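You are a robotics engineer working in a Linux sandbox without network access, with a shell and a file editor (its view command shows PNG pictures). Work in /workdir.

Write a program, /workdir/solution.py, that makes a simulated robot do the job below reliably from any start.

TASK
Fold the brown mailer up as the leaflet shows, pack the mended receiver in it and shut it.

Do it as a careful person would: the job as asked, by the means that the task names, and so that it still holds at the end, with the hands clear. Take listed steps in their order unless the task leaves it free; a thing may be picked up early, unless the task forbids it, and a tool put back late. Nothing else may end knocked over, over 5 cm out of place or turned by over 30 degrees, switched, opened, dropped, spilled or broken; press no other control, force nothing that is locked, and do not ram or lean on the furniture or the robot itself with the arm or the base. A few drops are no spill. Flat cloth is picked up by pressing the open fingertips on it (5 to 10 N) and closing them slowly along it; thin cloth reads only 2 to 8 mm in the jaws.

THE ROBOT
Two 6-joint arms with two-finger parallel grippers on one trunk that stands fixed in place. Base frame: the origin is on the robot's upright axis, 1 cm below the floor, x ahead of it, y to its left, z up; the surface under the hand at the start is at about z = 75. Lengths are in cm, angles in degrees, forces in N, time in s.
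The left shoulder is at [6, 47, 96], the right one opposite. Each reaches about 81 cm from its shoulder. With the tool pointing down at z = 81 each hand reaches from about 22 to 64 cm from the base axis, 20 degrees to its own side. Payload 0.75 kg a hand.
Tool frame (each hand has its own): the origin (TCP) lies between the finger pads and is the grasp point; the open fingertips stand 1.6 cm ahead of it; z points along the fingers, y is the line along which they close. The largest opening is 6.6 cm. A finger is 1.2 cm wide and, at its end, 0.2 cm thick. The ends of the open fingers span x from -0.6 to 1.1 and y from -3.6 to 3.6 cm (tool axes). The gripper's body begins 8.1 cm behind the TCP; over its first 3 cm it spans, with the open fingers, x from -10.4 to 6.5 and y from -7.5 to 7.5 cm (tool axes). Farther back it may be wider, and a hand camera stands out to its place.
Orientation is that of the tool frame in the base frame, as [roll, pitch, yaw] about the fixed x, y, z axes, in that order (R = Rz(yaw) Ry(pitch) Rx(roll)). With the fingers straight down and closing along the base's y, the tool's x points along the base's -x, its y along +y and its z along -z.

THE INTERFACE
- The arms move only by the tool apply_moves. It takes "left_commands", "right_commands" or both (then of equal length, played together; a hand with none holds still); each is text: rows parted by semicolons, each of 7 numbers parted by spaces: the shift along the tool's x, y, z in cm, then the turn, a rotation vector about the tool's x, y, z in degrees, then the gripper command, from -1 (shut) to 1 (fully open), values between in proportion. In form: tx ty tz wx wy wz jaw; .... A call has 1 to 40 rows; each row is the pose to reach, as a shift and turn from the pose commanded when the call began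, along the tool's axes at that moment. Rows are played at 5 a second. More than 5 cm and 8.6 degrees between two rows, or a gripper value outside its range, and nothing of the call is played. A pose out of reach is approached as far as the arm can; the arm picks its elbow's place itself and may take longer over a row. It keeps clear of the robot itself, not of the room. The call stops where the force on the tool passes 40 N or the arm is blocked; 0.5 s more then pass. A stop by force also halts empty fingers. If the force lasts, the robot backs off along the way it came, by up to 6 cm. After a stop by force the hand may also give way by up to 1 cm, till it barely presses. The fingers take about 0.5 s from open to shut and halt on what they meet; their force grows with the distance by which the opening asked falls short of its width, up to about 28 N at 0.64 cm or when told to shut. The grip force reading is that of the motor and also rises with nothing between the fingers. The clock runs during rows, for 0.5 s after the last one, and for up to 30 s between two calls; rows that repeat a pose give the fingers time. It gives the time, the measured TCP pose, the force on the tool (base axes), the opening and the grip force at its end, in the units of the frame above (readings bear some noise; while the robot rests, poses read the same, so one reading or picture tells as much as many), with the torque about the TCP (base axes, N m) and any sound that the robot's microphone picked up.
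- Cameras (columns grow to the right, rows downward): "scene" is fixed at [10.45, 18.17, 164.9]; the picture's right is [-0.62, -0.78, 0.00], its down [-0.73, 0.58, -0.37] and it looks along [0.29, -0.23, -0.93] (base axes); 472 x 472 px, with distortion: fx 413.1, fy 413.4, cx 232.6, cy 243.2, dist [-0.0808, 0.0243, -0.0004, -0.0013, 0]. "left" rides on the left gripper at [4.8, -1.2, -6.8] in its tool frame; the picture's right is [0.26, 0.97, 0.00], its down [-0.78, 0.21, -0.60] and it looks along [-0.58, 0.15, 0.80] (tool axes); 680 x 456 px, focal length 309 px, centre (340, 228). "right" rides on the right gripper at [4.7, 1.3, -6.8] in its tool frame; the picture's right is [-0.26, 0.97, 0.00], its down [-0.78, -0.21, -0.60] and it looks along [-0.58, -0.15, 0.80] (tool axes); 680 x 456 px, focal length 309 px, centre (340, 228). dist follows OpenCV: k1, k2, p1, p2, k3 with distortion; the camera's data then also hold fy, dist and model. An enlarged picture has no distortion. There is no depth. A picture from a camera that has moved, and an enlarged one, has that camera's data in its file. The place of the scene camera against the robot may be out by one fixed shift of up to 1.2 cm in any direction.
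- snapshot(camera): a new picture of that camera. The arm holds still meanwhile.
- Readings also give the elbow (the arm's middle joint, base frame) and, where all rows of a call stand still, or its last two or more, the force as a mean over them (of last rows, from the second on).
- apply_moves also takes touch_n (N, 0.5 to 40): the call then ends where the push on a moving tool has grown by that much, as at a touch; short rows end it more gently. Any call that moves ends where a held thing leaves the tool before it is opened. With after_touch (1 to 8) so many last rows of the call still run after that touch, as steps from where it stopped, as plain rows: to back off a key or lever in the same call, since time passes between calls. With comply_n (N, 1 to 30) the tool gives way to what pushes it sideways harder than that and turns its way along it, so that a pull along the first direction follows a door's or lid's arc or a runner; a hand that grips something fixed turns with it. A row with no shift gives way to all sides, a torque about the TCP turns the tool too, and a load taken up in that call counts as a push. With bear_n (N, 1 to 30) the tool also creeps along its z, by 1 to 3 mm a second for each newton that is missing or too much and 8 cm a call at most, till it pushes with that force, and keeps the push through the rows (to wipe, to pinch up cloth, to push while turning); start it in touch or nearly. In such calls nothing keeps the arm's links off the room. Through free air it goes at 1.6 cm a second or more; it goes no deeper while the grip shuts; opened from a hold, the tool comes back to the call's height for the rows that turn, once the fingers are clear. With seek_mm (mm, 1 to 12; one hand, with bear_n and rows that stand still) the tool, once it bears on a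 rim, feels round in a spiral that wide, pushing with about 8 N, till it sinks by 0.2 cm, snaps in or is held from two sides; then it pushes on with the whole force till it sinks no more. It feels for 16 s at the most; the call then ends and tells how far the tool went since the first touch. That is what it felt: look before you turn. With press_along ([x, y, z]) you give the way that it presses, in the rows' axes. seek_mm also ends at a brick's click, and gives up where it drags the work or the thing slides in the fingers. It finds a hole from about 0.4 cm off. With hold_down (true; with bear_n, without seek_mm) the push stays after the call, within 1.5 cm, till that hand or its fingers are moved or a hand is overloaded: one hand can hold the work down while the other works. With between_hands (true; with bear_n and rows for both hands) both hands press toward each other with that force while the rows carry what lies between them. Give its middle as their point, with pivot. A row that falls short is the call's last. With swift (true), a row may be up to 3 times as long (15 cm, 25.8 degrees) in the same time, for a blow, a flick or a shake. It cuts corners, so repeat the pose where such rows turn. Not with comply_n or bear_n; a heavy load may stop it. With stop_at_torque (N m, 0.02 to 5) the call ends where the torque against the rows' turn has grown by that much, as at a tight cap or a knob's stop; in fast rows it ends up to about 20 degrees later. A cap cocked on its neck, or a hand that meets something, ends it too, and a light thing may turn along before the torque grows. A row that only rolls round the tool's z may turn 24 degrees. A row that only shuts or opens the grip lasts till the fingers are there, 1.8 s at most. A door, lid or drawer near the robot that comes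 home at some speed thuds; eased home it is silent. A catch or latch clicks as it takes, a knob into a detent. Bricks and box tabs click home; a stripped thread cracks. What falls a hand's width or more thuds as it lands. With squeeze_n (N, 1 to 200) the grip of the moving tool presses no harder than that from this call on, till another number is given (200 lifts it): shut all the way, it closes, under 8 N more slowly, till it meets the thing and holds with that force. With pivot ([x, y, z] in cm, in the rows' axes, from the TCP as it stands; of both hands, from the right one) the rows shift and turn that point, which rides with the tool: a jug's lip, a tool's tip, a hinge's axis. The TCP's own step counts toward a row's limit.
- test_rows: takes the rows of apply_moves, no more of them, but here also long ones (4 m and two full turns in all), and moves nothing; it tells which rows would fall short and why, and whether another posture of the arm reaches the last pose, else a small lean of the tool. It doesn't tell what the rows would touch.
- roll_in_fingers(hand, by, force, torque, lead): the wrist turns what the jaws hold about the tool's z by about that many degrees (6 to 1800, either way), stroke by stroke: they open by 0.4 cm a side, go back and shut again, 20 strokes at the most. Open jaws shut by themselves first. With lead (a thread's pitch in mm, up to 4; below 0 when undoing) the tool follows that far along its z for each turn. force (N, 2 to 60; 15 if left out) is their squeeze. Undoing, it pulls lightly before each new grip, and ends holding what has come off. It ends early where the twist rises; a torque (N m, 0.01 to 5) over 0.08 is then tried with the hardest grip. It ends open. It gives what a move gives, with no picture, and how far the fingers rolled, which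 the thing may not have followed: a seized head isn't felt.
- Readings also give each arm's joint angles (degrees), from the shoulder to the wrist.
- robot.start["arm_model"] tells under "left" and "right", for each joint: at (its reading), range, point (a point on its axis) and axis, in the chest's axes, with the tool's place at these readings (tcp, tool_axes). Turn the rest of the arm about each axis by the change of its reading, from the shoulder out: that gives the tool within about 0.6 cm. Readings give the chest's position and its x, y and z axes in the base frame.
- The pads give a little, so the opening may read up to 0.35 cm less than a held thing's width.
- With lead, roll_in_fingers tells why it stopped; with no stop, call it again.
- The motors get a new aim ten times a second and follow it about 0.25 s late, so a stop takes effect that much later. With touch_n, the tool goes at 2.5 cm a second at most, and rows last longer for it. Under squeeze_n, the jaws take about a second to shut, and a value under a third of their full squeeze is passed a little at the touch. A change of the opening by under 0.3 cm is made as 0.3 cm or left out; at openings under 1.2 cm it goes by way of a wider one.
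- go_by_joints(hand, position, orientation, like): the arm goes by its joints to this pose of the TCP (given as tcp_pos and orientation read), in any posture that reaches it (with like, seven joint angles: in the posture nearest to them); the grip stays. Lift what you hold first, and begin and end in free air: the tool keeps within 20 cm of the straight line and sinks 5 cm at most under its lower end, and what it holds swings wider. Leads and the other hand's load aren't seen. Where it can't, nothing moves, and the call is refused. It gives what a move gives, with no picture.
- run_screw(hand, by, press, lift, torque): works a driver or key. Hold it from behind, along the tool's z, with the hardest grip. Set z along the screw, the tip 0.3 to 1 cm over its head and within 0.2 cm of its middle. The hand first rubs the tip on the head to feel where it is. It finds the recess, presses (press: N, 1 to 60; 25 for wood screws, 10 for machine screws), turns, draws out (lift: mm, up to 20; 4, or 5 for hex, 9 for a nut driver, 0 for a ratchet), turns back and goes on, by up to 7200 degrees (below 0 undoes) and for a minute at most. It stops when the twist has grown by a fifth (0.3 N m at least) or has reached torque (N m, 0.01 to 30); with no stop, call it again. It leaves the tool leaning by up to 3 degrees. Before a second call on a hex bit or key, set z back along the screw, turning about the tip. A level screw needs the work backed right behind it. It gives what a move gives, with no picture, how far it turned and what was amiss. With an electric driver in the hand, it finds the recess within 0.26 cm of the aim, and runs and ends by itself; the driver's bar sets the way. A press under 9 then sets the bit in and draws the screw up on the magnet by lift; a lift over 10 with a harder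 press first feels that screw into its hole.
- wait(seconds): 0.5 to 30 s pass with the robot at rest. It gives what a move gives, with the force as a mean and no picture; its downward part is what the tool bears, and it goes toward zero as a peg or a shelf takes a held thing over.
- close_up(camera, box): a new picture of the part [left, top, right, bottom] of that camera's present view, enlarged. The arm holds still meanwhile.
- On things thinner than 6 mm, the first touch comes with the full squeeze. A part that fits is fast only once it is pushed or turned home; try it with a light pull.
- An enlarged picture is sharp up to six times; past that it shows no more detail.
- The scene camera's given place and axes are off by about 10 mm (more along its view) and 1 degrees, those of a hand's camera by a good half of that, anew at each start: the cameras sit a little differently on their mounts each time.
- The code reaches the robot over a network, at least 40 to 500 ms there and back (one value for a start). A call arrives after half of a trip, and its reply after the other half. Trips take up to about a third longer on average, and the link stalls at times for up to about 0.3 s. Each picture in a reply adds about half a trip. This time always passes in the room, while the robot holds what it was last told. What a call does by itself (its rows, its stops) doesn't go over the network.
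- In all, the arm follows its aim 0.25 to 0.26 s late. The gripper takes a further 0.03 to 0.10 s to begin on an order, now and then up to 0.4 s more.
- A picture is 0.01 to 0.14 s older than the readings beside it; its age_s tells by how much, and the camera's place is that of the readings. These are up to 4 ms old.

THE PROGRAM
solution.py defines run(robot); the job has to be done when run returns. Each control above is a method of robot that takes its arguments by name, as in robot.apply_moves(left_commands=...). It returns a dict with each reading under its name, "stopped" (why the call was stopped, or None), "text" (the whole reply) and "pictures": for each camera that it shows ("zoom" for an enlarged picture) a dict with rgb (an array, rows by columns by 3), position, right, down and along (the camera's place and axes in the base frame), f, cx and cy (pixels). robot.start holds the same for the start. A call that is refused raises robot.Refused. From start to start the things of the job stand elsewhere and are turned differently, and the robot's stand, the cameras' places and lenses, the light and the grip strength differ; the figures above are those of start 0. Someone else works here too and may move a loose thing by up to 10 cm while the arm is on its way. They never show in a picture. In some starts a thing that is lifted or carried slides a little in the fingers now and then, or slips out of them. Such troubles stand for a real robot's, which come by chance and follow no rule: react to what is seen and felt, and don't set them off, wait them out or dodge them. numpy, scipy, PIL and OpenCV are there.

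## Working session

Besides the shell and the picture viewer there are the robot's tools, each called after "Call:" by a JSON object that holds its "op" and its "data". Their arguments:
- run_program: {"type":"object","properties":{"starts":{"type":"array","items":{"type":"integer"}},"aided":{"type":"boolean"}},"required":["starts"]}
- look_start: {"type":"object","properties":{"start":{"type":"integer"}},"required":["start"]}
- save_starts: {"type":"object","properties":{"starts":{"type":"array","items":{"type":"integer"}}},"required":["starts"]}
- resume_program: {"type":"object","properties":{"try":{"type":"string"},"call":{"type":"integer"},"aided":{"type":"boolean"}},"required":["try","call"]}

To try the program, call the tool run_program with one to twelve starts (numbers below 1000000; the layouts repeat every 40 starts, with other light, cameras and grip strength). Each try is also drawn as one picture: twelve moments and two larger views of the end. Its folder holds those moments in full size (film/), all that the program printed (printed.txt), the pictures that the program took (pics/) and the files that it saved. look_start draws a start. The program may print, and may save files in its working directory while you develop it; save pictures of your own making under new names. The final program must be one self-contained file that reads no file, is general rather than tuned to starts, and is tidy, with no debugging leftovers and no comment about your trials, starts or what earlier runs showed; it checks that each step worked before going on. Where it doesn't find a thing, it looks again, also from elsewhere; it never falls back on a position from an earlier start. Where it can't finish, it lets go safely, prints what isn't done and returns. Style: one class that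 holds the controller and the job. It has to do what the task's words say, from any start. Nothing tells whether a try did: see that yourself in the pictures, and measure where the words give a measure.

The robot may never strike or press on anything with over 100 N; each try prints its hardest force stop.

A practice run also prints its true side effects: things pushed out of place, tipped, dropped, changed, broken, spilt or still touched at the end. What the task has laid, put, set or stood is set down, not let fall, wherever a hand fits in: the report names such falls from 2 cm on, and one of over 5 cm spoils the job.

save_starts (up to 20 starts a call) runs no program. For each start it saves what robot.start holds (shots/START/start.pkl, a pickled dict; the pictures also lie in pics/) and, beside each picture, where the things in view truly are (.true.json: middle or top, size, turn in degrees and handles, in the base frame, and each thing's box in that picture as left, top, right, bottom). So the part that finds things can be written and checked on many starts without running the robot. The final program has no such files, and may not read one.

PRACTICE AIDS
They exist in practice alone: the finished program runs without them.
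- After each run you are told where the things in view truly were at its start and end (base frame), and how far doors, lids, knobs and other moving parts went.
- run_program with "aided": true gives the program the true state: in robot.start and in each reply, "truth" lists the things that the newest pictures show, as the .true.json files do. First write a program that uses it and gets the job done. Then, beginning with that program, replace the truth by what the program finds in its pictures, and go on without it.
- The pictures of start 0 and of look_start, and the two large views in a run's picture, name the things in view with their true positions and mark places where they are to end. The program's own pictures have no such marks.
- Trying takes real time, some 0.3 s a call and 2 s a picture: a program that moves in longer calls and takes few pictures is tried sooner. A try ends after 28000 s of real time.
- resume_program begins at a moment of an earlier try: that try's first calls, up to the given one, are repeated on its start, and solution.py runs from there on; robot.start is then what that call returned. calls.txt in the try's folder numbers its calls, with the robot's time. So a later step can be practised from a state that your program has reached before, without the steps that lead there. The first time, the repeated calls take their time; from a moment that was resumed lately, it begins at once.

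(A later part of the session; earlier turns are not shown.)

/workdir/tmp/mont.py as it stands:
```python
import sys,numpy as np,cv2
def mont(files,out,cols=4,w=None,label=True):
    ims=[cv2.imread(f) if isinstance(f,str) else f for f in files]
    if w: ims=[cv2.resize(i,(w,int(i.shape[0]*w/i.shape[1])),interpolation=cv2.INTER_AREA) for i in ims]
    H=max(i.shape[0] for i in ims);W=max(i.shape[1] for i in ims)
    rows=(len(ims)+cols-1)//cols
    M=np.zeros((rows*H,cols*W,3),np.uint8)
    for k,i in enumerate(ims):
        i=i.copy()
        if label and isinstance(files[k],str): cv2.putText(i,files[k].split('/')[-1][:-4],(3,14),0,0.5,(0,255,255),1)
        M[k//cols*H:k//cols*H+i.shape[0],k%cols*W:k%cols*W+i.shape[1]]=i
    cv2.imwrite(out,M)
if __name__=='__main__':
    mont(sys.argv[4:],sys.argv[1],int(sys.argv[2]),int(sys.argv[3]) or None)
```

View /workdir/tmp/a.png

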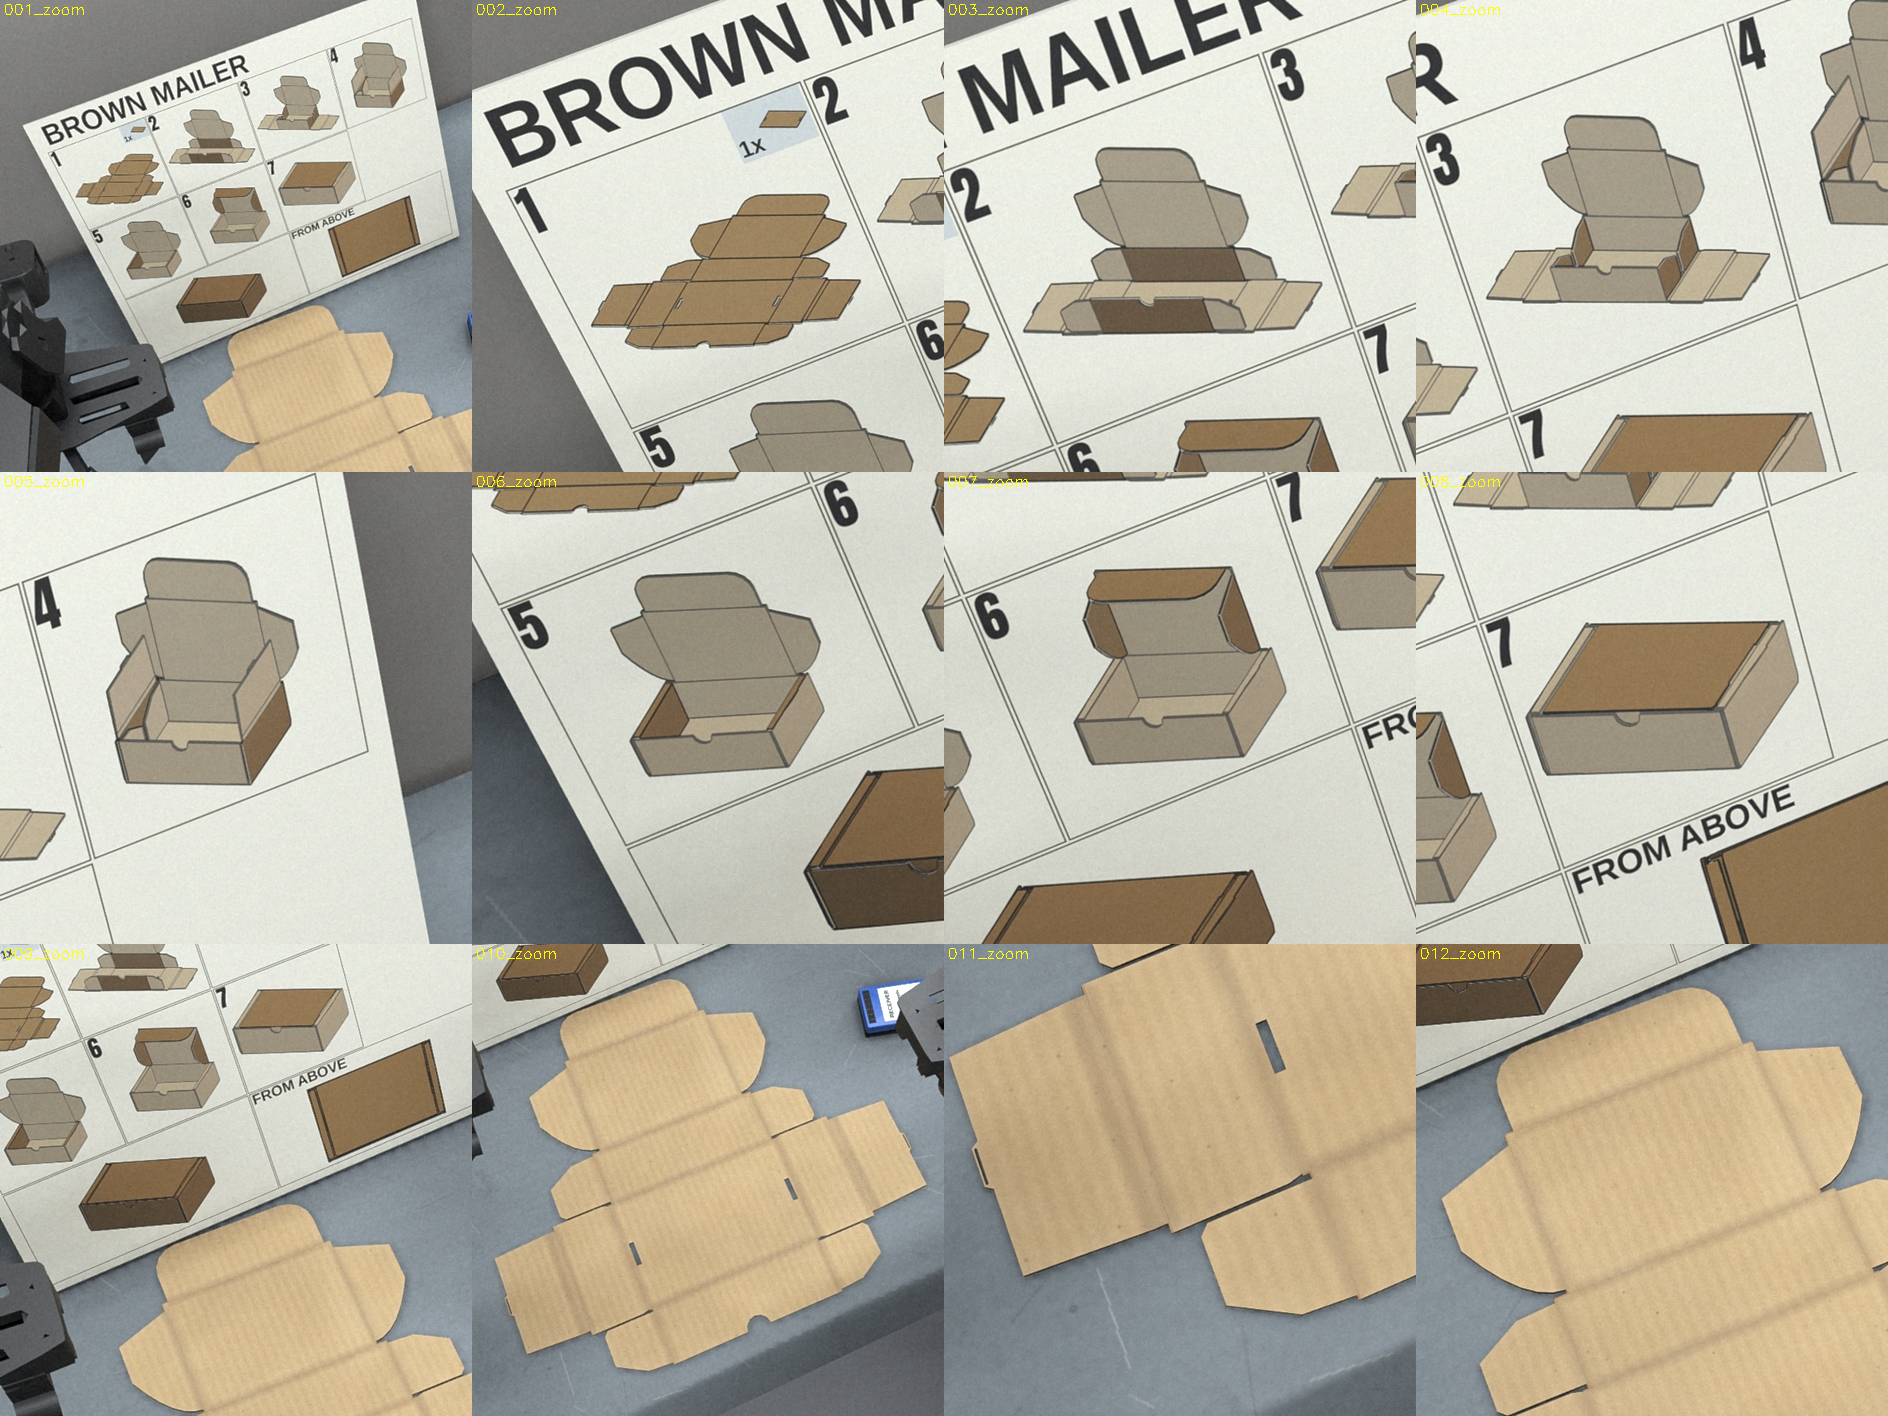

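```bash
cd /workdir && cat > tmp/geo.py <<'E'
import json,numpy as np,collections
D=collections.defaultdict(list)
for s in range(40):
    T={}
    for c in ['scene','left','right']:
        for t in json.load(open(f'shots/{s}/pics/000_{c}.true.json'))['things']: T[t['name']]=t
    m=T['brown mailer']; c=np.array(m['centre'])
    a=T.get('brown mailer left inner wall');b=T.get('brown mailer right inner wall')
    if a and b:
        d=np.array(b['handles'][0])-a['handles'][0]; y=np.arctan2(d[1],d[0])
    else: continue
    R=np.array([[np.cos(y),np.sin(y),0],[-np.sin(y),np.cos(y),0],[0,0,1]])
    for n,t in T.items():
        if n=='leaflet': print(s,t)
        if n.startswith('brown'):
            for k in ['centre','pivot','top']:
                if k in t: D[n,k].append(R@(np.array(t[k])-c))
            if 'handles' in t: D[n,'h'].append(R@(np.array(t['handles'][0])-c))
            if 'axis' in t: D[n,'ax'].append(R@(np.array(t['axis'])))
    r=T['mended receiver']; print(s,(R@(np.array(r['centre'])-c)).round(1), r['yaw']-m['yaw'],end=' | ')
for k in sorted(D): print(k,len(D[k]),np.mean(D[k],0).round(3),np.std(D[k],0).round(2))
E
python3 tmp/geo.py
cat > solution.py <<'E'
import numpy as np, json, os, sys, time
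def run(robot):
    def mv(**k):
        t=time.time()
        r=robot.apply_moves(**k)
        print('-----',k,'real',time.time()-t, list(r.keys()), list(r['pictures']))
        print(r['text'])
        return r
    print(robot.start['text'])
    mv(left_commands='0 0 0 0 0 0 1',right_commands='0 0 0 0 0 0 1')
    r=robot.test_rows(left_commands='0 0 0 0 0 0 1'); print(r)
    r=robot.test_rows(left_commands='-80 0 0 0 0 0 1'); print(r['text'])
    r=robot.test_rows(left_commands='0 -35 0 0 0 0 1'); print(r['text'])
    mv(right_commands=';'.join(f'0 {18*i/12} {-6*i/12} {-90*i/12} 0 0 -1' for i in range(1,13)),left_commands=';'.join(f'{-1*i} {1*i} 0 0 0 0 1' for i in range(1,13)))
    t=time.time();r=robot.snapshot(camera='scene');print(time.time()-t, r['text'], list(r.keys()))
    t=time.time();r=robot.snapshot(camera='right');print(time.time()-t, r['text'])
    r=robot.close_up(camera='scene',box=[100,120,330,350])
    mv(right_commands=';'.join(f'0 0 0 0 0 {90*i/12} -1' for i in range(1,13)))
    r=robot.close_up(camera='scene',box=[100,120,330,350])
    mv(right_commands='0 0 0 0 0 0 1')
    r=robot.close_up(camera='scene',box=[100,120,330,350])
    mv(right_commands=';'.join(['0 0 0 0 0 0 1']*40))
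E
```

```text
0 [24.8 11.2  1.1] -38.0 | 1 [25.1 11.3  1.1] 79.0 | 2 [26.  -4.1  1. ] 137.0 | 3 [27.2  0.5  1.1] -44.0 | 5 {'name': 'leaflet', 'centre': [67.2, 21.8, 86.3], 'size': [42.0, 19.3, 26.5], 'yaw': -86.0, 'tilt': 0, 'foot_top_z': [73.0, 99.6], 'box': [460, 233, 680, 456]}
5 [29.9  9.7  1. ] -3.0 | 6 [30.8 -2.3  1. ] 29.0 | 7 [20.  15.   1.1] 234.0 | 9 [30.2  7.8  1.1] 219.0 | 10 [23.9 12.2  1. ] 84.0 | 11 [28.2 -0.2  1. ] 200.0 | 12 [17.7 12.6  1.1] -2.0 | 13 [25.3  7.2  1. ] -58.0 | 14 [31.4  9.7  1. ] 32.0 | 15 [17.2 22.8  1. ] 88.0 | 18 [23.3  3.2  1.1] 260.0 | 20 [28.6 13.1  1. ] 205.0 | 21 [23.8 18.8  1. ] 94.0 | 23 [23.9 18.6  1.1] 117.0 | 25 [24.9  1.5  1. ] 129.0 | 26 [15.2 22.6  1.1] -28.0 | 27 [22.3  7.3  1.1] 189.0 | 28 [25.1 20.9  1.1] 168.0 | 29 [20.5  8.2  1. ] -38.0 | 30 [25.5 16.6  1. ] -56.0 | 31 [21.8 17.8  1. ] 178.0 | 32 [ 32.2 -13.5   1.1] 120.0 | 33 [17.7 18.2  1.1] -73.0 | 34 [24.5 12.6  1.1] 76.0 | 35 [22.7 19.7  1.1] 163.0 | 37 [20.6 17.4  1. ] 293.0 | 38 [30.5 10.6  1.1] -44.0 | 39 [ 24.7 -17.5   1.1] 108.0 | ('brown mailer', 'centre') 32 [0. 0. 0.] [0. 0. 0.]
('brown mailer back wall', 'ax') 29 [1.    0.001 0.   ] [0. 0. 0.]
('brown mailer back wall', 'centre') 29 [-0.008  7.807  0.   ] [0.04 0.04 0.  ]
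('brown mailer back wall', 'pivot') 29 [-3.000e-03  5.152e+00  0.000e+00] [0.05 0.04 0.  ]
('brown mailer front wall', 'ax') 18 [-1. -0.  0.] [0. 0. 0.]
('brown mailer front wall', 'centre') 18 [-0.01  -7.768  0.   ] [0.03 0.05 0.  ]
('brown mailer front wall', 'pivot') 18 [-0.011 -5.143  0.   ] [0.04 0.05 0.  ]
('brown mailer inside', 'top') 32 [-0.007  0.402  0.153] [0.03 0.03 0.05]
('brown mailer left back ear', 'ax') 31 [-0.001  1.     0.   ] [0. 0. 0.]
('brown mailer left back ear', 'centre') 31 [-10.232   7.666   0.   ] [0.04 0.04 0.  ]
('brown mailer left back ear', 'h') 31 [-11.939   7.273   0.   ] [0.04 0.05 0.  ]
('brown mailer left back ear', 'pivot') 31 [-7.993  7.869  0.   ] [0.04 0.04 0.  ]
('brown mailer left front ear', 'ax') 25 [-0.001  1.     0.   ] [0. 0. 0.]
('brown mailer left front ear', 'centre') 25 [-10.213  -7.661   0.   ] [0.04 0.04 0.  ]
('brown mailer left front ear', 'h') 25 [-11.943  -7.266   0.   ] [0.04 0.03 0.  ]
('brown mailer left front ear', 'pivot') 25 [-7.99  -7.874  0.   ] [0.04 0.04 0.  ]
('brown mailer left inner wall', 'ax') 32 [-0.001  1.     0.   ] [0. 0. 0.]
('brown mailer left inner wall', 'centre') 32 [-16.881  -0.      0.   ] [0.04 0.05 0.  ]
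('brown mailer left inner wall', 'h') 32 [-1.8722e+01 -2.0000e-03  0.0000e+00] [0.04 0.04 0.  ]
('brown mailer left inner wall', 'pivot') 32 [-1.4313e+01 -8.0000e-03  0.0000e+00] [0.04 0.04 0.  ]
('brown mailer left lid wing', 'ax') 22 [-0.  1.  0.] [0. 0. 0.]
('brown mailer left lid wing', 'centre') 22 [-9.114 15.506  0.   ] [0.05 0.04 0.  ]
('brown mailer left lid wing', 'h') 22 [-10.813  16.576   0.   ] [0.04 0.04 0.  ]
('brown mailer left lid wing', 'pivot') 22 [-7.21  15.281  0.   ] [0.05 0.04 0.  ]
('brown mailer left outer wall', 'ax') 32 [-0.001  1.     0.   ] [0. 0. 0.]
('brown mailer left outer wall', 'centre') 32 [-11.004  -0.      0.   ] [0.04 0.04 0.  ]
('brown mailer left outer wall', 'pivot') 32 [-8.323e+00  2.000e-03  0.000e+00] [0.04 0.03 0.  ]
('brown mailer left wall top', 'ax') 32 [-0.001  1.     0.   ] [0. 0. 0.]
('brown mailer left wall top', 'centre') 32 [-1.3986e+01  3.0000e-03  0.0000e+00] [0.05 0.04 0.  ]
('brown mailer left wall top', 'pivot') 32 [-1.3641e+01  2.0000e-03  0.0000e+00] [0.04 0.04 0.  ]
('brown mailer lid', 'ax') 14 [1.    0.002 0.   ] [0. 0. 0.]
('brown mailer lid', 'centre') 14 [-8.0000e-03  1.5431e+01  0.0000e+00] [0.05 0.05 0.  ]
('brown mailer lid', 'pivot') 14 [-3.0000e-03  1.0456e+01  0.0000e+00] [0.04 0.04 0.  ]
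('brown mailer right back ear', 'ax') 28 [ 0. -1.  0.] [0. 0. 0.]
('brown mailer right back ear', 'centre') 28 [10.216  7.664  0.   ] [0.03 0.06 0.  ]
('brown mailer right back ear', 'h') 28 [11.943  7.28   0.   ] [0.04 0.05 0.  ]
('brown mailer right back ear', 'pivot') 28 [7.981 7.881 0.   ] [0.04 0.05 0.  ]
('brown mailer right front ear', 'ax') 26 [ 0.001 -1.     0.   ] [0. 0. 0.]
('brown mailer right front ear', 'centre') 26 [10.22  -7.667  0.   ] [0.04 0.04 0.  ]
('brown mailer right front ear', 'h') 26 [11.935 -7.296  0.   ] [0.05 0.05 0.  ]
('brown mailer right front ear', 'pivot') 26 [ 7.983 -7.883  0.   ] [0.03 0.05 0.  ]
('brown mailer right inner wall', 'ax') 32 [ 0.001 -1.     0.   ] [0. 0. 0.]
('brown mailer right inner wall', 'centre') 32 [1.6888e+01 1.0000e-03 0.0000e+00] [0.04 0.05 0.  ]
('brown mailer right inner wall', 'h') 32 [ 1.8716e+01 -2.0000e-03  0.0000e+00] [0.03 0.04 0.  ]
('brown mailer right inner wall', 'pivot') 32 [ 1.4312e+01 -2.0000e-03  0.0000e+00] [0.04 0.05 0.  ]
('brown mailer right lid wing', 'ax') 16 [-0.    -1.001  0.   ] [0. 0. 0.]
('brown mailer right lid wing', 'centre') 16 [ 9.12  15.523  0.   ] [0.04 0.05 0.  ]
('brown mailer right lid wing', 'h') 16 [10.81  16.589  0.   ] [0.04 0.04 0.  ]
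('brown mailer right lid wing', 'pivot') 16 [ 7.204 15.281  0.   ] [0.04 0.04 0.  ]
('brown mailer right outer wall', 'ax') 32 [ 0.001 -1.     0.   ] [0. 0. 0.]
('brown mailer right outer wall', 'centre') 32 [1.1001e+01 7.0000e-03 0.0000e+00] [0.04 0.04 0.  ]
('brown mailer right outer wall', 'pivot') 32 [ 8.325e+00 -6.000e-03  0.000e+00] [0.04 0.04 0.  ]
('brown mailer right wall top', 'ax') 31 [ 0.001 -1.     0.   ] [0. 0. 0.]
('brown mailer right wall top', 'centre') 31 [ 1.3987e+01 -7.0000e-03  0.0000e+00] [0.04 0.04 0.  ]
('brown mailer right wall top', 'pivot') 31 [ 1.362e+01 -1.000e-03  0.000e+00] [0.04 0.05 0.  ]
('brown mailer tuck flap', 'ax') 6 [0.999 0.001 0.   ] [0. 0. 0.]
('brown mailer tuck flap', 'centre') 6 [-1.6000e-02  2.2695e+01  0.0000e+00] [0.04 0.05 0.  ]
('brown mailer tuck flap', 'h') 6 [-1.2000e-02  2.4241e+01  0.0000e+00] [0.03 0.02 0.  ]
('brown mailer tuck flap', 'pivot') 6 [-1.5000e-02  2.0405e+01  0.0000e+00] [0.05 0.03 0.  ]
```

Call:
{"op": "run_program", "data": {"starts": [34], "aided": true}}

```text
start 34: the program ran to its end; ended at 20 s after 13 calls; force stops 0; side effects: none; picture: runs/004_start34/film.png
truly, at the start (base frame, cm): brown mailer middle [34.2, 18.7, 74.0], turned -91.0 degrees; mended receiver middle [46.3, -6.1, 75.1], turned -15.0 degrees; brown mailer inside top [34.6, 18.7, 74.2], turned -91.0 degrees; brown mailer right inner wall middle [33.8, 1.8, 74.0], turned to -0.0 degrees (shut 90.0, open 0.0); brown mailer left inner wall middle [34.6, 35.6, 74.0], turned to -0.0 degrees (shut 90.0, open 0.0); brown mailer left wall top middle [34.5, 32.7, 74.0], turned to -0.0 degrees (shut 90.0, open 0.0); brown mailer right wall top middle [33.9, 4.7, 74.0], turned to -0.0 degrees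 (shut 90.0, open 0.0); brown mailer right front ear middle [26.3, 8.7, 74.0], turned to -0.0 degrees (shut 90.0, open 0.0); brown mailer left outer wall middle [34.5, 29.7, 74.0], turned to -0.0 degrees (shut 90.0, open 0.0); brown mailer right outer wall middle [34.0, 7.7, 74.0], turned to -0.0 degrees (shut 90.0, open 0.0); brown mailer left back ear middle [42.1, 28.8, 74.0], turned to 0.0 degrees (shut 90.0, open 0.0); brown mailer left front ear middle [26.8, 29.1, 74.0], turned to -0.0 degrees (shut 90.0, open 0.0); brown mailer right back ear middle [41.7, 8.3, 74.0], turned to 0.0 degrees (shut 90.0, open 0.0); brown mailer left lid wing middle [49.9, 27.5, 74.0], turned to 0.0 degrees (shut 90.0, open 0.0); brown mailer front wall middle [26.5, 18.9, 74.0], turned to 0.0 degrees (shut 90.0, open 0.0); brown mailer back wall middle [42.0, 18.6, 74.0], turned to -0.0 degrees (shut 90.0, open 0.0)
truly, at the end (base frame, cm): brown mailer middle [34.2, 18.7, 74.0], turned -91.0 degrees; mended receiver middle [46.3, -6.1, 75.1], turned -15.0 degrees; brown mailer inside top [34.6, 18.7, 74.2], turned -91.0 degrees; brown mailer front wall middle [26.5, 18.9, 74.0], turned to 0.0 degrees (shut 90.0, open 0.0); brown mailer left inner wall middle [34.6, 35.6, 74.0], turned to -0.0 degrees (shut 90.0, open 0.0); brown mailer right front ear middle [26.3, 8.7, 74.0], turned to -0.0 degrees (shut 90.0, open 0.0); brown mailer left back ear middle [42.1, 28.8, 74.0], turned to 0.0 degrees (shut 90.0, open 0.0); brown mailer left wall top middle [34.5, 32.7, 74.0], turned to -0.0 degrees (shut 90.0, open 0.0); brown mailer left lid wing middle [49.9, 27.5, 74.0], turned to 0.0 degrees (shut 90.0, open 0.0); brown mailer left front ear middle [26.8, 29.1, 74.0], turned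 to -0.0 degrees (shut 90.0, open 0.0); brown mailer right outer wall middle [34.0, 7.7, 74.0], turned to -0.0 degrees (shut 90.0, open 0.0); brown mailer left outer wall middle [34.5, 29.7, 74.0], turned to -0.0 degrees (shut 90.0, open 0.0); door lever middle [80.2, 71.3, 101.9], turned to -0.0 degrees (shut 0.0, open 40.0); brown mailer back wall middle [42.0, 18.6, 74.0], turned to -0.0 degrees (shut 90.0, open 0.0); brown mailer right wall top middle [33.9, 4.7, 74.0], turned to -0.0 degrees (shut 90.0, open 0.0); brown mailer right back ear middle [41.7, 8.3, 74.0], turned to 0.0 degrees (shut 90.0, open 0.0)
truly, parts that move: brown mailer right inner wall turns from 90 (shut) to 0 (open) degrees: -0 at the start, -0 to -0 on the way, -0 at the end; brown mailer left inner wall turns from 90 (shut) to 0 (open) degrees: -0 at the start, -0 to -0 on the way, -0 at the end; brown mailer left wall top turns from 90 (shut) to 0 (open) degrees: -0 at the start, -0 to -0 on the way, -0 at the end; brown mailer right wall top turns from 90 (shut) to 0 (open) degrees: -0 at the start, -0 to -0 on the way, -0 at the end; brown mailer right front ear turns from 90 (shut) to 0 (open) degrees: -0 at the start, -0 to -0 on the way, -0 at the end; brown mailer left outer wall turns from 90 (shut) to 0 (open) degrees: -0 at the start, -0 to -0 on the way, -0 at the end; brown mailer right outer wall turns from 90 (shut) to 0 (open) degrees: -0 at the start, -0 to -0 on the way, -0 at the end; brown mailer left back ear turns from 90 (shut) to 0 (open) degrees: 0 at the start, 0 to 0 on the way, 0 at the end
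2.7, 13.3, 0.0, 73.7, -0.1, 93.8, -2.8]
left_elbow: [18.7, 47.61, 123.79]
right_tcp_pos: [28.68, 17.78, 111.13]
right_orientation: [-167.4, -89.0, 77.6]
right_contact_force: [-0.9, -3.4, 0.5]
right_mean force: [-1.94, -4.04, 0.67]
right_torque: [-0.01, -0.05, 0.01]
right_finger_gap: 6.58
right_grip_force: 0.0
right_joint angles: [63.1, 32.3, 0.0, 70.7, 111.9, 29.5, 64.9]
right_elbow: [15.51, -28.19, 118.19]
right joints allow a turn about the tool's z of: [110.0, -240.0]
chest position: [0.01, 0.01, 96.01]
chest axes: [[1.0, 0.0, 0.0], [0.0, 1.0, 0.0], [0.0, 0.0, 1.0]]
----- {'right_commands': '0 0 0 0 0 0 1;0 0 0 0 0 0 1;0 0 0 0 0 0 1;0 0 0 0 0 0 1;0 0 0 0 0 0 1;0 0 0 0 0 0 1;0 0 0 0 0 0 1;0 0 0 0 0 0 1;0 0 0 0 0 0 1;0 0 0 0 0 0 1;0 0 0 0 0 0 1;0 0 0 0 0 0 1;0 0 0 0 0 0 1;0 0 0 0 0 0 1;0 0 0 0 0 0 1;0 0 0 0 0 0 1;0 0 0 0 0 0 1;0 0 0 0 0 0 1;0 0 0 0 0 0 1;0 0 0 0 0 0 1;0 0 0 0 0 0 1;0 0 0 0 0 0 1;0 0 0 0 0 0 1;0 0 0 0 0 0 1;0 0 0 0 0 0 1;0 0 0 0 0 0 1;0 0 0 0 0 0 1;0 0 0 0 0 0 1;0 0 0 0 0 0 1;0 0 0 0 0 0 1;0 0 0 0 0 0 1;0 0 0 0 0 0 1;0 0 0 0 0 0 1;0 0 0 0 0 0 1;0 0 0 0 0 0 1;0 0 0 0 0 0 1;0 0 0 0 0 0 1;0 0 0 0 0 0 1;0 0 0 0 0 0 1;0 0 0 0 0 0 1'} real 2.765376091003418 ['stopped', 'text', 'clock', 'left_tcp_pos', 'left_orientation', 'left_contact_force', 'left_mean force', 'left_torque', 'left_finger_gap', 'left_grip_force', 'left_joint angles', 'left_elbow', 'right_tcp_pos', 'right_orientation', 'right_contact_force', 'right_mean force', 'right_torque', 'right_finger_gap', 'right_grip_force', 'right_joint angles', 'right_elbow', "right joints allow a turn about the tool's z of", 'chest position', 'chest axes', 'truth', 'pictures'] []
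clock: 19.6
left_tcp_pos: [48.34, 49.0, 105.44]
left_orientation: [-180.0, -0.8, -180.0]
left_contact_force: [-9.3, -0.6, -3.7]
left_mean force: [-8.97, -0.58, -4.36]
left_torque: [0.02, -0.2, 0.0]
left_finger_gap: 6.6
left_grip_force: 0.0
left_joint angles: [-2.7, 13.3, 0.0, 73.7, -0.1, 93.8, -2.8]
left_elbow: [18.7, 47.61, 123.79]
right_tcp_pos: [28.68, 17.78, 111.13]
right_orientation: [-166.9, -89.0, 77.2]
right_contact_force: [-2.6, -3.8, 0.9]
right_mean force: [-1.71, -3.63, 0.83]
right_torque: [-0.03, -0.03, -0.01]
right_finger_gap: 6.58
right_grip_force: 0.0
right_joint angles: [63.1, 32.3, 0.0, 70.7, 111.9, 29.5, 64.9]
right_elbow: [15.51, -28.19, 118.19]
right joints allow a turn about the tool's z of: [110.0, -240.0]
chest position: [0.01, 0.01, 96.01]
chest axes: [[1.0, 0.0, 0.0], [0.0, 1.0, 0.0], [0.0, 0.0, 1.0]]
```

```bash
cd /workdir && grep -v -E "chest|elbow|torque|grip_force" runs/004_start34/printed.txt | sed -E "s/\{'(left|right)_commands.*real/CALL real/" | cut -c1-260 | head -90; python3 tmp/mont.py tmp/a.png 3 0 runs/004_start34/pics/00[1-9]*.png
```

```text
clock: 0.0
left_tcp_pos: [36.54, 37.08, 105.5]
left_orientation: [179.6, -0.7, 179.9]
left_contact_force: [-0.2, 0.8, -0.2]
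left_finger_gap: 6.6
left_joint angles: [18.1, -6.7, 0.0, 98.7, -0.1, 88.9, 18.0]
right_tcp_pos: [28.82, -0.22, 105.29]
right_orientation: [-179.1, -0.5, -179.7]
right_contact_force: [-0.3, -1.5, -1.2]
right_finger_gap: 6.6
right_joint angles: [64.0, 42.1, 0.0, 26.4, 0.1, 112.5, 63.7]
clock: 0.8
left_tcp_pos: [36.52, 37.09, 105.5]
left_orientation: [179.6, -0.7, 180.0]
left_contact_force: [0.3, -1.1, -0.3]
left_mean force: [0.27, -0.16, 0.29]
left_finger_gap: 6.6
left_joint angles: [18.1, -6.7, 0.0, 98.7, -0.1, 88.9, 18.0]
right_tcp_pos: [28.86, -0.16, 105.12]
right_orientation: [-179.0, -0.5, -179.7]
right_contact_force: [5.5, 10.8, 5.5]
right_mean force: [4.48, 9.39, 5.03]
right_finger_gap: 6.6
right_joint angles: [64.0, 42.1, 0.0, 26.8, 0.1, 112.3, 63.7]
left joints allow a turn about the tool's z of: [190.0, -150.0]
right joints allow a turn about the tool's z of: [110.0, -230.0]
{'stopped': None, 'text': 'every row is in reach', 'every row is in reach': '', 'truth': [{'name': 'brown mailer', 'centre': [34.2, 18.7, 74.0], 'size': [16.6, 10.3, 0.3], 'yaw': -91.0, 'tilt': 0, 'foot_top_z': [73.9, 74.2]}, {'name': 'mended receiver', 'centr
left hand would fall short: row 1 (row 1: the arm is stretched; short by 58.9 cm and 0.0 degrees; no clear posture reaches the last pose from here)
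left hand would fall short: row 1 (row 1: the arm would meet the other arm; short by 4.5 cm and 0.0 degrees; no clear posture reaches the last pose from here; it does with the tool turned by [-30.0, 0.0, 0.0] degrees about the base axes)
clock: 4.7
left_tcp_pos: [48.32, 48.99, 105.42]
left_orientation: [-180.0, -0.8, -180.0]
left_contact_force: [-9.0, -0.1, -4.5]
left_finger_gap: 6.6
left_joint angles: [-2.7, 13.3, 0.0, 73.8, -0.1, 93.8, -2.8]
right_tcp_pos: [28.76, 17.75, 110.87]
right_orientation: [91.7, -0.1, 179.9]
right_contact_force: [-4.0, -8.7, 0.3]
right_finger_gap: 0.0
right_joint angles: [63.1, 32.2, 0.0, 70.9, 110.9, 29.0, -24.4]
left joints allow a turn about the tool's z of: [170.0, -170.0]
right joints allow a turn about the tool's z of: [200.0, -150.0]
0.4930899143218994 taken ['stopped', 'text', 'taken', 'truth', 'pictures']
0.6444344520568848 taken
clock: 8.8
left_tcp_pos: [48.34, 49.0, 105.44]
left_orientation: [-180.0, -0.8, -180.0]
left_contact_force: [-9.3, -0.4, -3.9]
left_finger_gap: 6.6
left_joint angles: [-2.7, 13.3, 0.0, 73.7, -0.1, 93.8, -2.8]
right_tcp_pos: [28.69, 17.78, 111.16]
right_orientation: [-175.0, -89.1, 85.2]
right_contact_force: [-2.2, -4.3, 1.0]
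right_finger_gap: 0.0
right_joint angles: [63.1, 32.3, 0.0, 70.7, 112.1, 29.5, 64.6]
right joints allow a turn about the tool's z of: [110.0, -240.0]
clock: 10.5
left_tcp_pos: [48.34, 49.0, 105.44]
left_orientation: [-180.0, -0.8, -180.0]
left_contact_force: [-8.3, 1.0, -4.2]
left_mean force: [-9.07, -0.43, -4.52]
left_finger_gap: 6.6
left_joint angles: [-2.7, 13.3, 0.0, 73.7, -0.1, 93.8, -2.8]
right_tcp_pos: [28.68, 17.78, 111.13]
right_orientation: [-167.4, -89.0, 77.6]
right_contact_force: [-0.9, -3.4, 0.5]
right_mean force: [-1.94, -4.04, 0.67]
right_finger_gap: 6.58
right_joint angles: [63.1, 32.3, 0.0, 70.7, 111.9, 29.5, 64.9]
right joints allow a turn about the tool's z of: [110.0, -240.0]
clock: 19.6
left_tcp_pos: [48.34, 49.0, 105.44]
left_orientation: [-180.0, -0.8, -180.0]
left_contact_force: [-9.3, -0.6, -3.7]
left_mean force: [-8.97, -0.58, -4.36]
left_finger_gap: 6.6
left_joint angles: [-2.7, 13.3, 0.0, 73.7, -0.1, 93.8, -2.8]
right_tcp_pos: [28.68, 17.78, 111.13]
right_orientation: [-166.9, -89.0, 77.2]
right_contact_force: [-2.6, -3.8, 0.9]
right_mean force: [-1.71, -3.63, 0.83]
right_finger_gap: 6.58
right_joint angles: [63.1, 32.3, 0.0, 70.7, 111.9, 29.5, 64.9]
right joints allow a turn about the tool's z of: [110.0, -240.0]
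```

View /workdir/tmp/a.png

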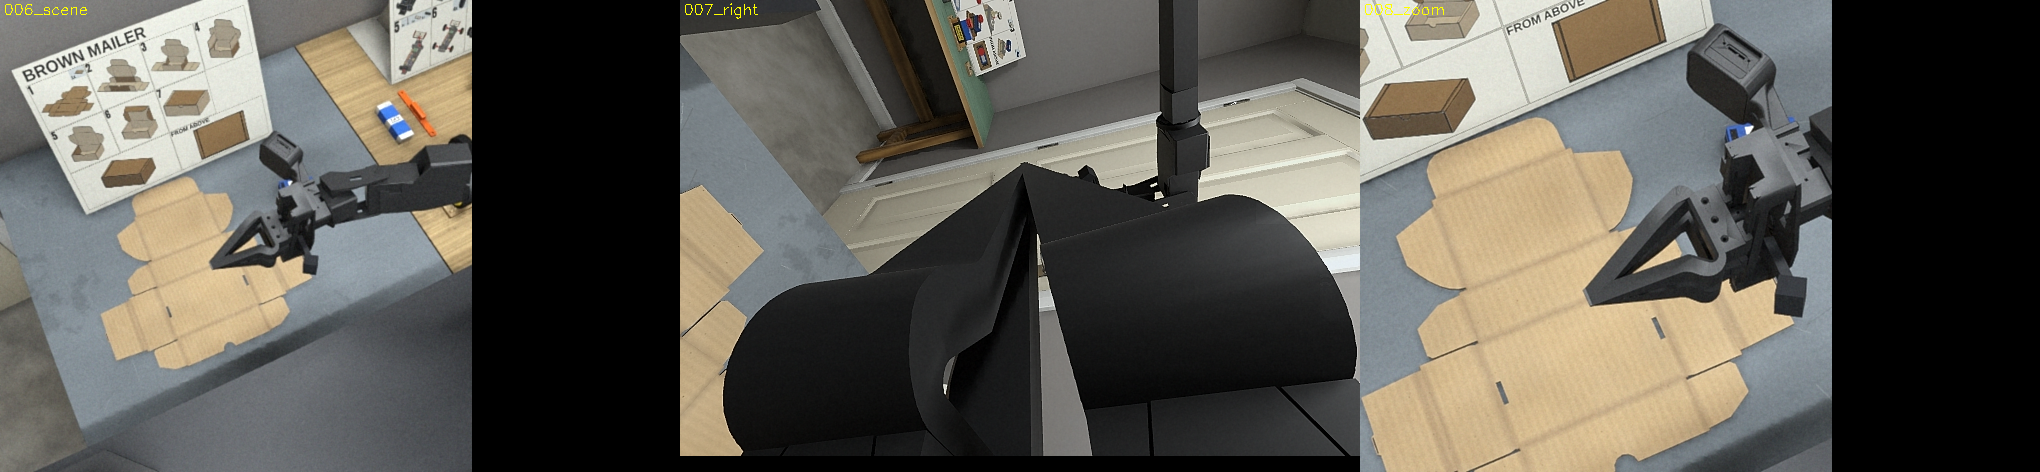

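```bash
mkdir -p /workdir/dev && cd /workdir && cat > dev/lib.py <<'E'
import numpy as np, json, pickle, cv2, time
from scipy.spatial.transform import Rotation as Rot, Slerp
H=('left','right')
def unit(v): v=np.asarray(v,float); return v/np.linalg.norm(v)
def rz(a): return Rot.from_euler('z',a,degrees=True).as_matrix()
def rv(axis,a): return Rot.from_rotvec(unit(axis)*np.radians(a)).as_matrix()
DOWN=np.diag([-1.,1,-1])
def frame(z,y):
    z=unit(z); y=np.asarray(y,float); y=unit(y-z*(y@z)); return np.column_stack([np.cross(y,z),y,z])
def project(pic,P):
    d=np.atleast_2d(P)-pic['position']
    z=d@pic['along']; x=d@pic['right']/z; y=d@pic['down']/z
    if 'dist' in pic:
        k1,k2,p1,p2,k3=pic['dist']; r=x*x+y*y; s=1+k1*r+k2*r*r+k3*r**3
        x,y=x*s+2*p1*x*y+p2*(r+2*x*x), y*s+p1*(r+2*y*y)+2*p2*x*y
    return np.column_stack([pic['f']*x+pic['cx'],pic.get('fy',pic['f'])*y+pic['cy']])
SHORT={'front wall':'FW','back wall':'BW','left front ear':'lfe','right front ear':'rfe','left back ear':'lbe','right back ear':'rbe','left outer wall':'LO','left wall top':'LT','left inner wall':'LI','right outer wall':'RO','right wall top':'RT','right inner wall':'RI','lid':'LID','left lid wing':'lw','right lid wing':'rw','tuck flap':'tk'}
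class Rig:
    def __init__(s,robot):
        s.robot=robot; s.r=robot.start; s.logf=open('log.txt','w'); s.n=0; s.rec=[]
        s.cmd={h:s.meas(h) for h in H}; s.jaw={h:float(np.clip(s.r[h+'_finger_gap']/3.3-1,-1,1)) for h in H}
        s.T={}; s.note(s.r); s.scene=s.r.get('pictures',{}).get('scene')
    def log(s,*a): print(*a,file=s.logf,flush=True)
    def note(s,r):
        s.seen=set()
        for t in r.get('truth') or []: s.T[t['name']]=t; s.seen.add(t['name'])
    def call(s,name,**k):
        r=getattr(s.robot,name)(**k); s.n+=1; s.note(r)
        if 'left_tcp_pos' in r: s.r=r
        return r
    def meas(s,h): return np.array(s.r[h+'_tcp_pos']),Rot.from_euler('xyz',s.r[h+'_orientation'],degrees=True).as_matrix()
    def force(s,h): return np.array(s.r.get(h+'_mean force',s.r[h+'_contact_force']))
    def angles(s):
        m=s.T.get('brown mailer',{})
        return ' '.join(f"{v}={s.T['brown mailer '+k]['now']:.0f}" for k,v in SHORT.items() if 'brown mailer '+k in s.seen and abs(s.T['brown mailer '+k]['now'])>=0.5)+f" | {m.get('centre')} {m.get('yaw')} t{m.get('tilt')}"+('' if 'brown mailer' in s.seen else '(old)')
    def play(s,rows,**k):
        """rows: {hand:[(p,R,jaw)]} equal length"""
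        n=len(next(iter(rows.values())))
        for i in range(0,n,40):
            a={}
            for h,L in rows.items():
                p0,R0=s.cmd[h]
                a[h+'_commands']=';'.join(' '.join(f'{v:.4f}' for v in [*(R0.T@(p-p0)),*Rot.from_matrix(R0.T@R).as_rotvec(degrees=True),j]) for p,R,j in L[i:i+40])
            r=s.call('apply_moves',**a,**k)
            extra=[l for l in r['text'].split('\n') if not l.startswith(('clock','left_','right_','chest','left joints','right joints'))]
            if extra or r['stopped']: s.log('  !!',s.n,r['stopped'],extra)
            for h,L in rows.items():
                p,R,j=L[i:i+40][-1]; s.jaw[h]=j
                s.cmd[h]=s.meas(h) if r['stopped'] else (np.array(p,float),R)
            s.rec.append(dict(n=s.n,cmd=dict(s.cmd),jaw=dict(s.jaw),r={k:v for k,v in r.items() if k!='pictures'}))
            if r['stopped']: break
        return r
    def path(s,step=2.0,turn=7.0,hold=0,**k):
        ways={h:k.pop(h) for h in H if h in k}
        ways={h:[w] if isinstance(w,tuple) else w for h,w in ways.items()}
        rows={h:[] for h in ways}; cur={h:(*s.cmd[h],s.jaw[h]) for h in ways}
        for i in range(max(len(w) for w in ways.values())):
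            tg={}; n=1
            for h,w in ways.items():
                t=list(w[min(i,len(w)-1)])+[None]*2
                tg[h]=tuple(cur[h][j] if t[j] is None else np.asarray(t[j],float) for j in range(3))
                n=max(n,int(np.ceil(np.linalg.norm(tg[h][0]-cur[h][0])/step-1e-6)),int(np.ceil(np.degrees(Rot.from_matrix(cur[h][1].T@tg[h][1]).magnitude())/turn-1e-6)))
            for h in ways:
                w=Rot.from_matrix(cur[h][1].T@tg[h][1]).as_rotvec()
                for j in range(1,n+1):
                    f=j/n; rows[h].append((cur[h][0]*(1-f)+tg[h][0]*f,cur[h][1]@Rot.from_rotvec(w*f).as_matrix(),float(np.clip(cur[h][2]*(1-f)+tg[h][2]*f,-1,1))))
            cur=tg
        for h in rows: rows[h]+=[rows[h][-1]]*hold
        return s.play(rows,**k)
    def snap(s,cam):
        r=s.call('snapshot',camera=cam); p=r['pictures'][cam]
        if cam=='scene': s.scene=p
        s.rec.append(dict(n=s.n,cam=cam,cmd=dict(s.cmd),jaw=dict(s.jaw),r={k:v for k,v in s.r.items() if k!='pictures'},truth=r.get('truth')))
        return p
    def zoom(s,P,half):
        if s.scene is None: s.snap('scene')
        c=project(s.scene,P)[0]; w=half*s.scene['f']/((np.array(P)-s.scene['position'])@s.scene['along']); w=min(w,235)
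        c=np.clip(c,w,471-w)
        r=s.call('close_up',camera='scene',box=[int(c[0]-w),int(c[1]-w),int(c[0]+w),int(c[1]+w)])
        s.rec.append(dict(n=s.n,cam='zoom',cmd=dict(s.cmd),jaw=dict(s.jaw),r={k:v for k,v in s.r.items() if k!='pictures'},truth=r.get('truth')))
        return r['pictures']['zoom']
    def truth_frame(s):
        m=s.T['brown mailer']; c=np.array(m['centre']); y=m['yaw']
        a=s.T.get('brown mailer left outer wall'); b=s.T.get('brown mailer right outer wall')
        if a and b:
            d=np.array(b['pivot'])-a['pivot']; y2=np.degrees(np.arctan2(d[1],d[0]))
            if abs(y2-y)<1: y=(y+y2)/2
        return c-[0,0,0.15],rz(y)
    def save(s): pickle.dump(s.rec,open('rec.pkl','wb'))
E
cat > solution.py <<'E'
import sys; sys.path.insert(0,'/workdir/dev')
from lib import *
def run(robot):
    g=Rig(robot); o,M=g.truth_frame(); W=lambda *p:o+M@np.array(p,float)
    park={'left':(np.array([36,35,104.]),DOWN,1),'right':(np.array([38,-32,104.]),DOWN,1)}
    g.path(**park)
    g.snap('scene')
    for p in [(0,7,0)]: g.zoom(W(*p),24)
    for p in [(-12,-3,0),(12,-3,0),(0,-3,0),(-10,9,0),(10,9,0),(-6,19,0),(6,19,0)]: g.zoom(W(*p),10)
    c=g.scene['position']; P=np.array([38,0,110.]); d=unit(P-c)
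    z=unit(np.array([0,1,0])-d*d[1])
    for y,j in ((d,-1),(np.cross(z,d),-1),(np.cross(z,d),1)):
        R=frame(z,y)
        if j==-1 and y is d: R=frame(z,-y)
        g.path(right=(P,R,j),hold=3); g.zoom(P-z*6,10); g.zoom(P-z*2,5)
    g.path(right=park['right'])
    for h,sg in (('left',1),('right',-1)):
        for p,yaw,tilt,j in [((30,8,100),0,0,1),((30,8,92),0,0,1),((30,14,88),-40,0,1),((34,22,86),-80,0,1),((34,22,86),-80,0,-1),((34,22,90),-80,30,1),((34,22,84),-60,40,1),((30,12,84),-20,25,1),((42,22,88),-120,20,1),((30,8,92),0,0,1)]:
            R=rz(sg*yaw)@rv([0,1,0],-tilt)@DOWN
            p=np.array(p)*[1,sg,1]+[0,3,0]
            g.path(**{h:(p,R,j)},hold=2); g.snap(h)
            g.log(h,g.n,(g.meas(h)[0]-p).round(2),Rot.from_matrix(g.meas(h)[1]@R.T).as_rotvec(degrees=True).round(1),g.force(h),g.r[h+'_joint angles'])
        g.path(**{h:park[h]})
    g.save()
E
```

```text
(no output)
```

Call:
{"op": "run_program", "data": {"starts": [21], "aided": true}}

```text
start 21: the program ran to its end; ended at 80 s after 62 calls; force stops 0; side effects: none; picture: runs/005_start21/film.png
truly, at the start (base frame, cm): brown mailer middle [37.2, 6.4, 74.3], turned -95.0 degrees; mended receiver middle [53.9, -18.9, 75.3], turned -1.0 degrees; brown mailer inside top [37.6, 6.4, 74.4], turned -95.0 degrees; brown mailer left front ear middle [30.4, 17.2, 74.3], turned to -0.0 degrees (shut 90.0, open 0.0); brown mailer left outer wall middle [38.1, 17.4, 74.3], turned to -0.0 degrees (shut 90.0, open 0.0); brown mailer front wall middle [29.4, 7.1, 74.3], turned to 0.0 degrees (shut 90.0, open 0.0); brown mailer left wall top middle [38.4, 20.3, 74.3], turned to -0.0 degrees (shut 90.0, open 0.0); brown mailer left inner wall middle [38.6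, 23.2, 74.3], turned to -0.0 degrees (shut 90.0, open 0.0); brown mailer left back ear middle [45.7, 15.9, 74.3], turned to 0.0 degrees (shut 90.0, open 0.0); brown mailer back wall middle [45.0, 5.7, 74.3], turned to -0.0 degrees (shut 90.0, open 0.0); brown mailer right front ear middle [28.7, -3.1, 74.3], turned to -0.0 degrees (shut 90.0, open 0.0); brown mailer right outer wall middle [36.3, -4.6, 74.3], turned to -0.0 degrees (shut 90.0, open 0.0); brown mailer right inner wall middle [35.8, -10.4, 74.3], turned to -0.0 degrees (shut 90.0, open 0.0); brown mailer right wall top middle [36.0, -7.5, 74.3], turned to -0.0 degrees (shut 90.0, open 0.0); brown mailer left lid wing middle [53.4, 14.2, 74.3], turned to 0.0 degrees (shut 90.0, open 0.0); brown mailer right back ear middle [44.0, -4.4, 74.3], turned to 0.0 degrees (shut 90.0, open 0.0)
truly, at the end (base frame, cm): brown mailer middle [37.2, 6.4, 74.3], turned -95.0 degrees; mended receiver middle [53.9, -18.9, 75.3], turned -1.0 degrees; brown mailer inside top [37.6, 6.4, 74.4], turned -95.0 degrees; racing wheel middle [38.1, -38.2, 77.7], turned -4.0 degrees; car battery middle [50.7, -38.4, 75.2], turned -94.0 degrees; battery strap middle [50.5, -45.2, 74.9], turned -94.0 degrees; racing wheel middle [29.7, -37.6, 77.7], turned -4.0 degrees; wheel board middle [33.5, -41.3, 74.7], turned -94.0 degrees; racing wheel middle [29.2, -44.4, 77.7], turned 176.0 degrees; brown mailer left inner wall middle [38.6, 23.2, 74.3], turned to -0.0 degrees (shut 90.0, open 0.0); brown mailer left wall top middle [38.4, 20.3, 74.3], turned to -0.0 degrees (shut 90.0, open 0.0); brown mailer left outer wall middle [38.1, 17.4, 74.3], turned to -0.0 degrees (shut 90.0, open 0.0); brown mailer left back ear middle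 [45.7, 15.9, 74.3], turned to 0.0 degrees (shut 90.0, open 0.0); brown mailer left front ear middle [30.4, 17.2, 74.3], turned to -0.0 degrees (shut 90.0, open 0.0); brown mailer left lid wing middle [53.4, 14.2, 74.3], turned to 0.0 degrees (shut 90.0, open 0.0); brown mailer right inner wall middle [35.8, -10.4, 74.3], turned to -0.0 degrees (shut 90.0, open 0.0)
truly, parts that move: brown mailer left front ear turns from 90 (shut) to 0 (open) degrees: -0 at the start, -0 to -0 on the way, -0 at the end; brown mailer left outer wall turns from 90 (shut) to 0 (open) degrees: -0 at the start, -0 to -0 on the way, -0 at the end; brown mailer front wall turns from 90 (shut) to 0 (open) degrees: 0 at the start, 0 to 0 on the way, 0 at the end; brown mailer left wall top turns from 90 (shut) to 0 (open) degrees: -0 at the start, -0 to -0 on the way, -0 at the end; brown mailer left inner wall turns from 90 (shut) to 0 (open) degrees: -0 at the start, -0 to -0 on the way, -0 at the end; brown mailer left back ear turns from 90 (shut) to 0 (open) degrees: 0 at the start, 0 to 0 on the way, 0 at the end; brown mailer back wall turns from 90 (shut) to 0 (open) degrees: -0 at the start, -0 to -0 on the way, -0 at the end; brown mailer right front ear turns from 90 (shut) to 0 (open) degrees: -0 at the start, -0 to -0 on the way, -0 at the end
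```

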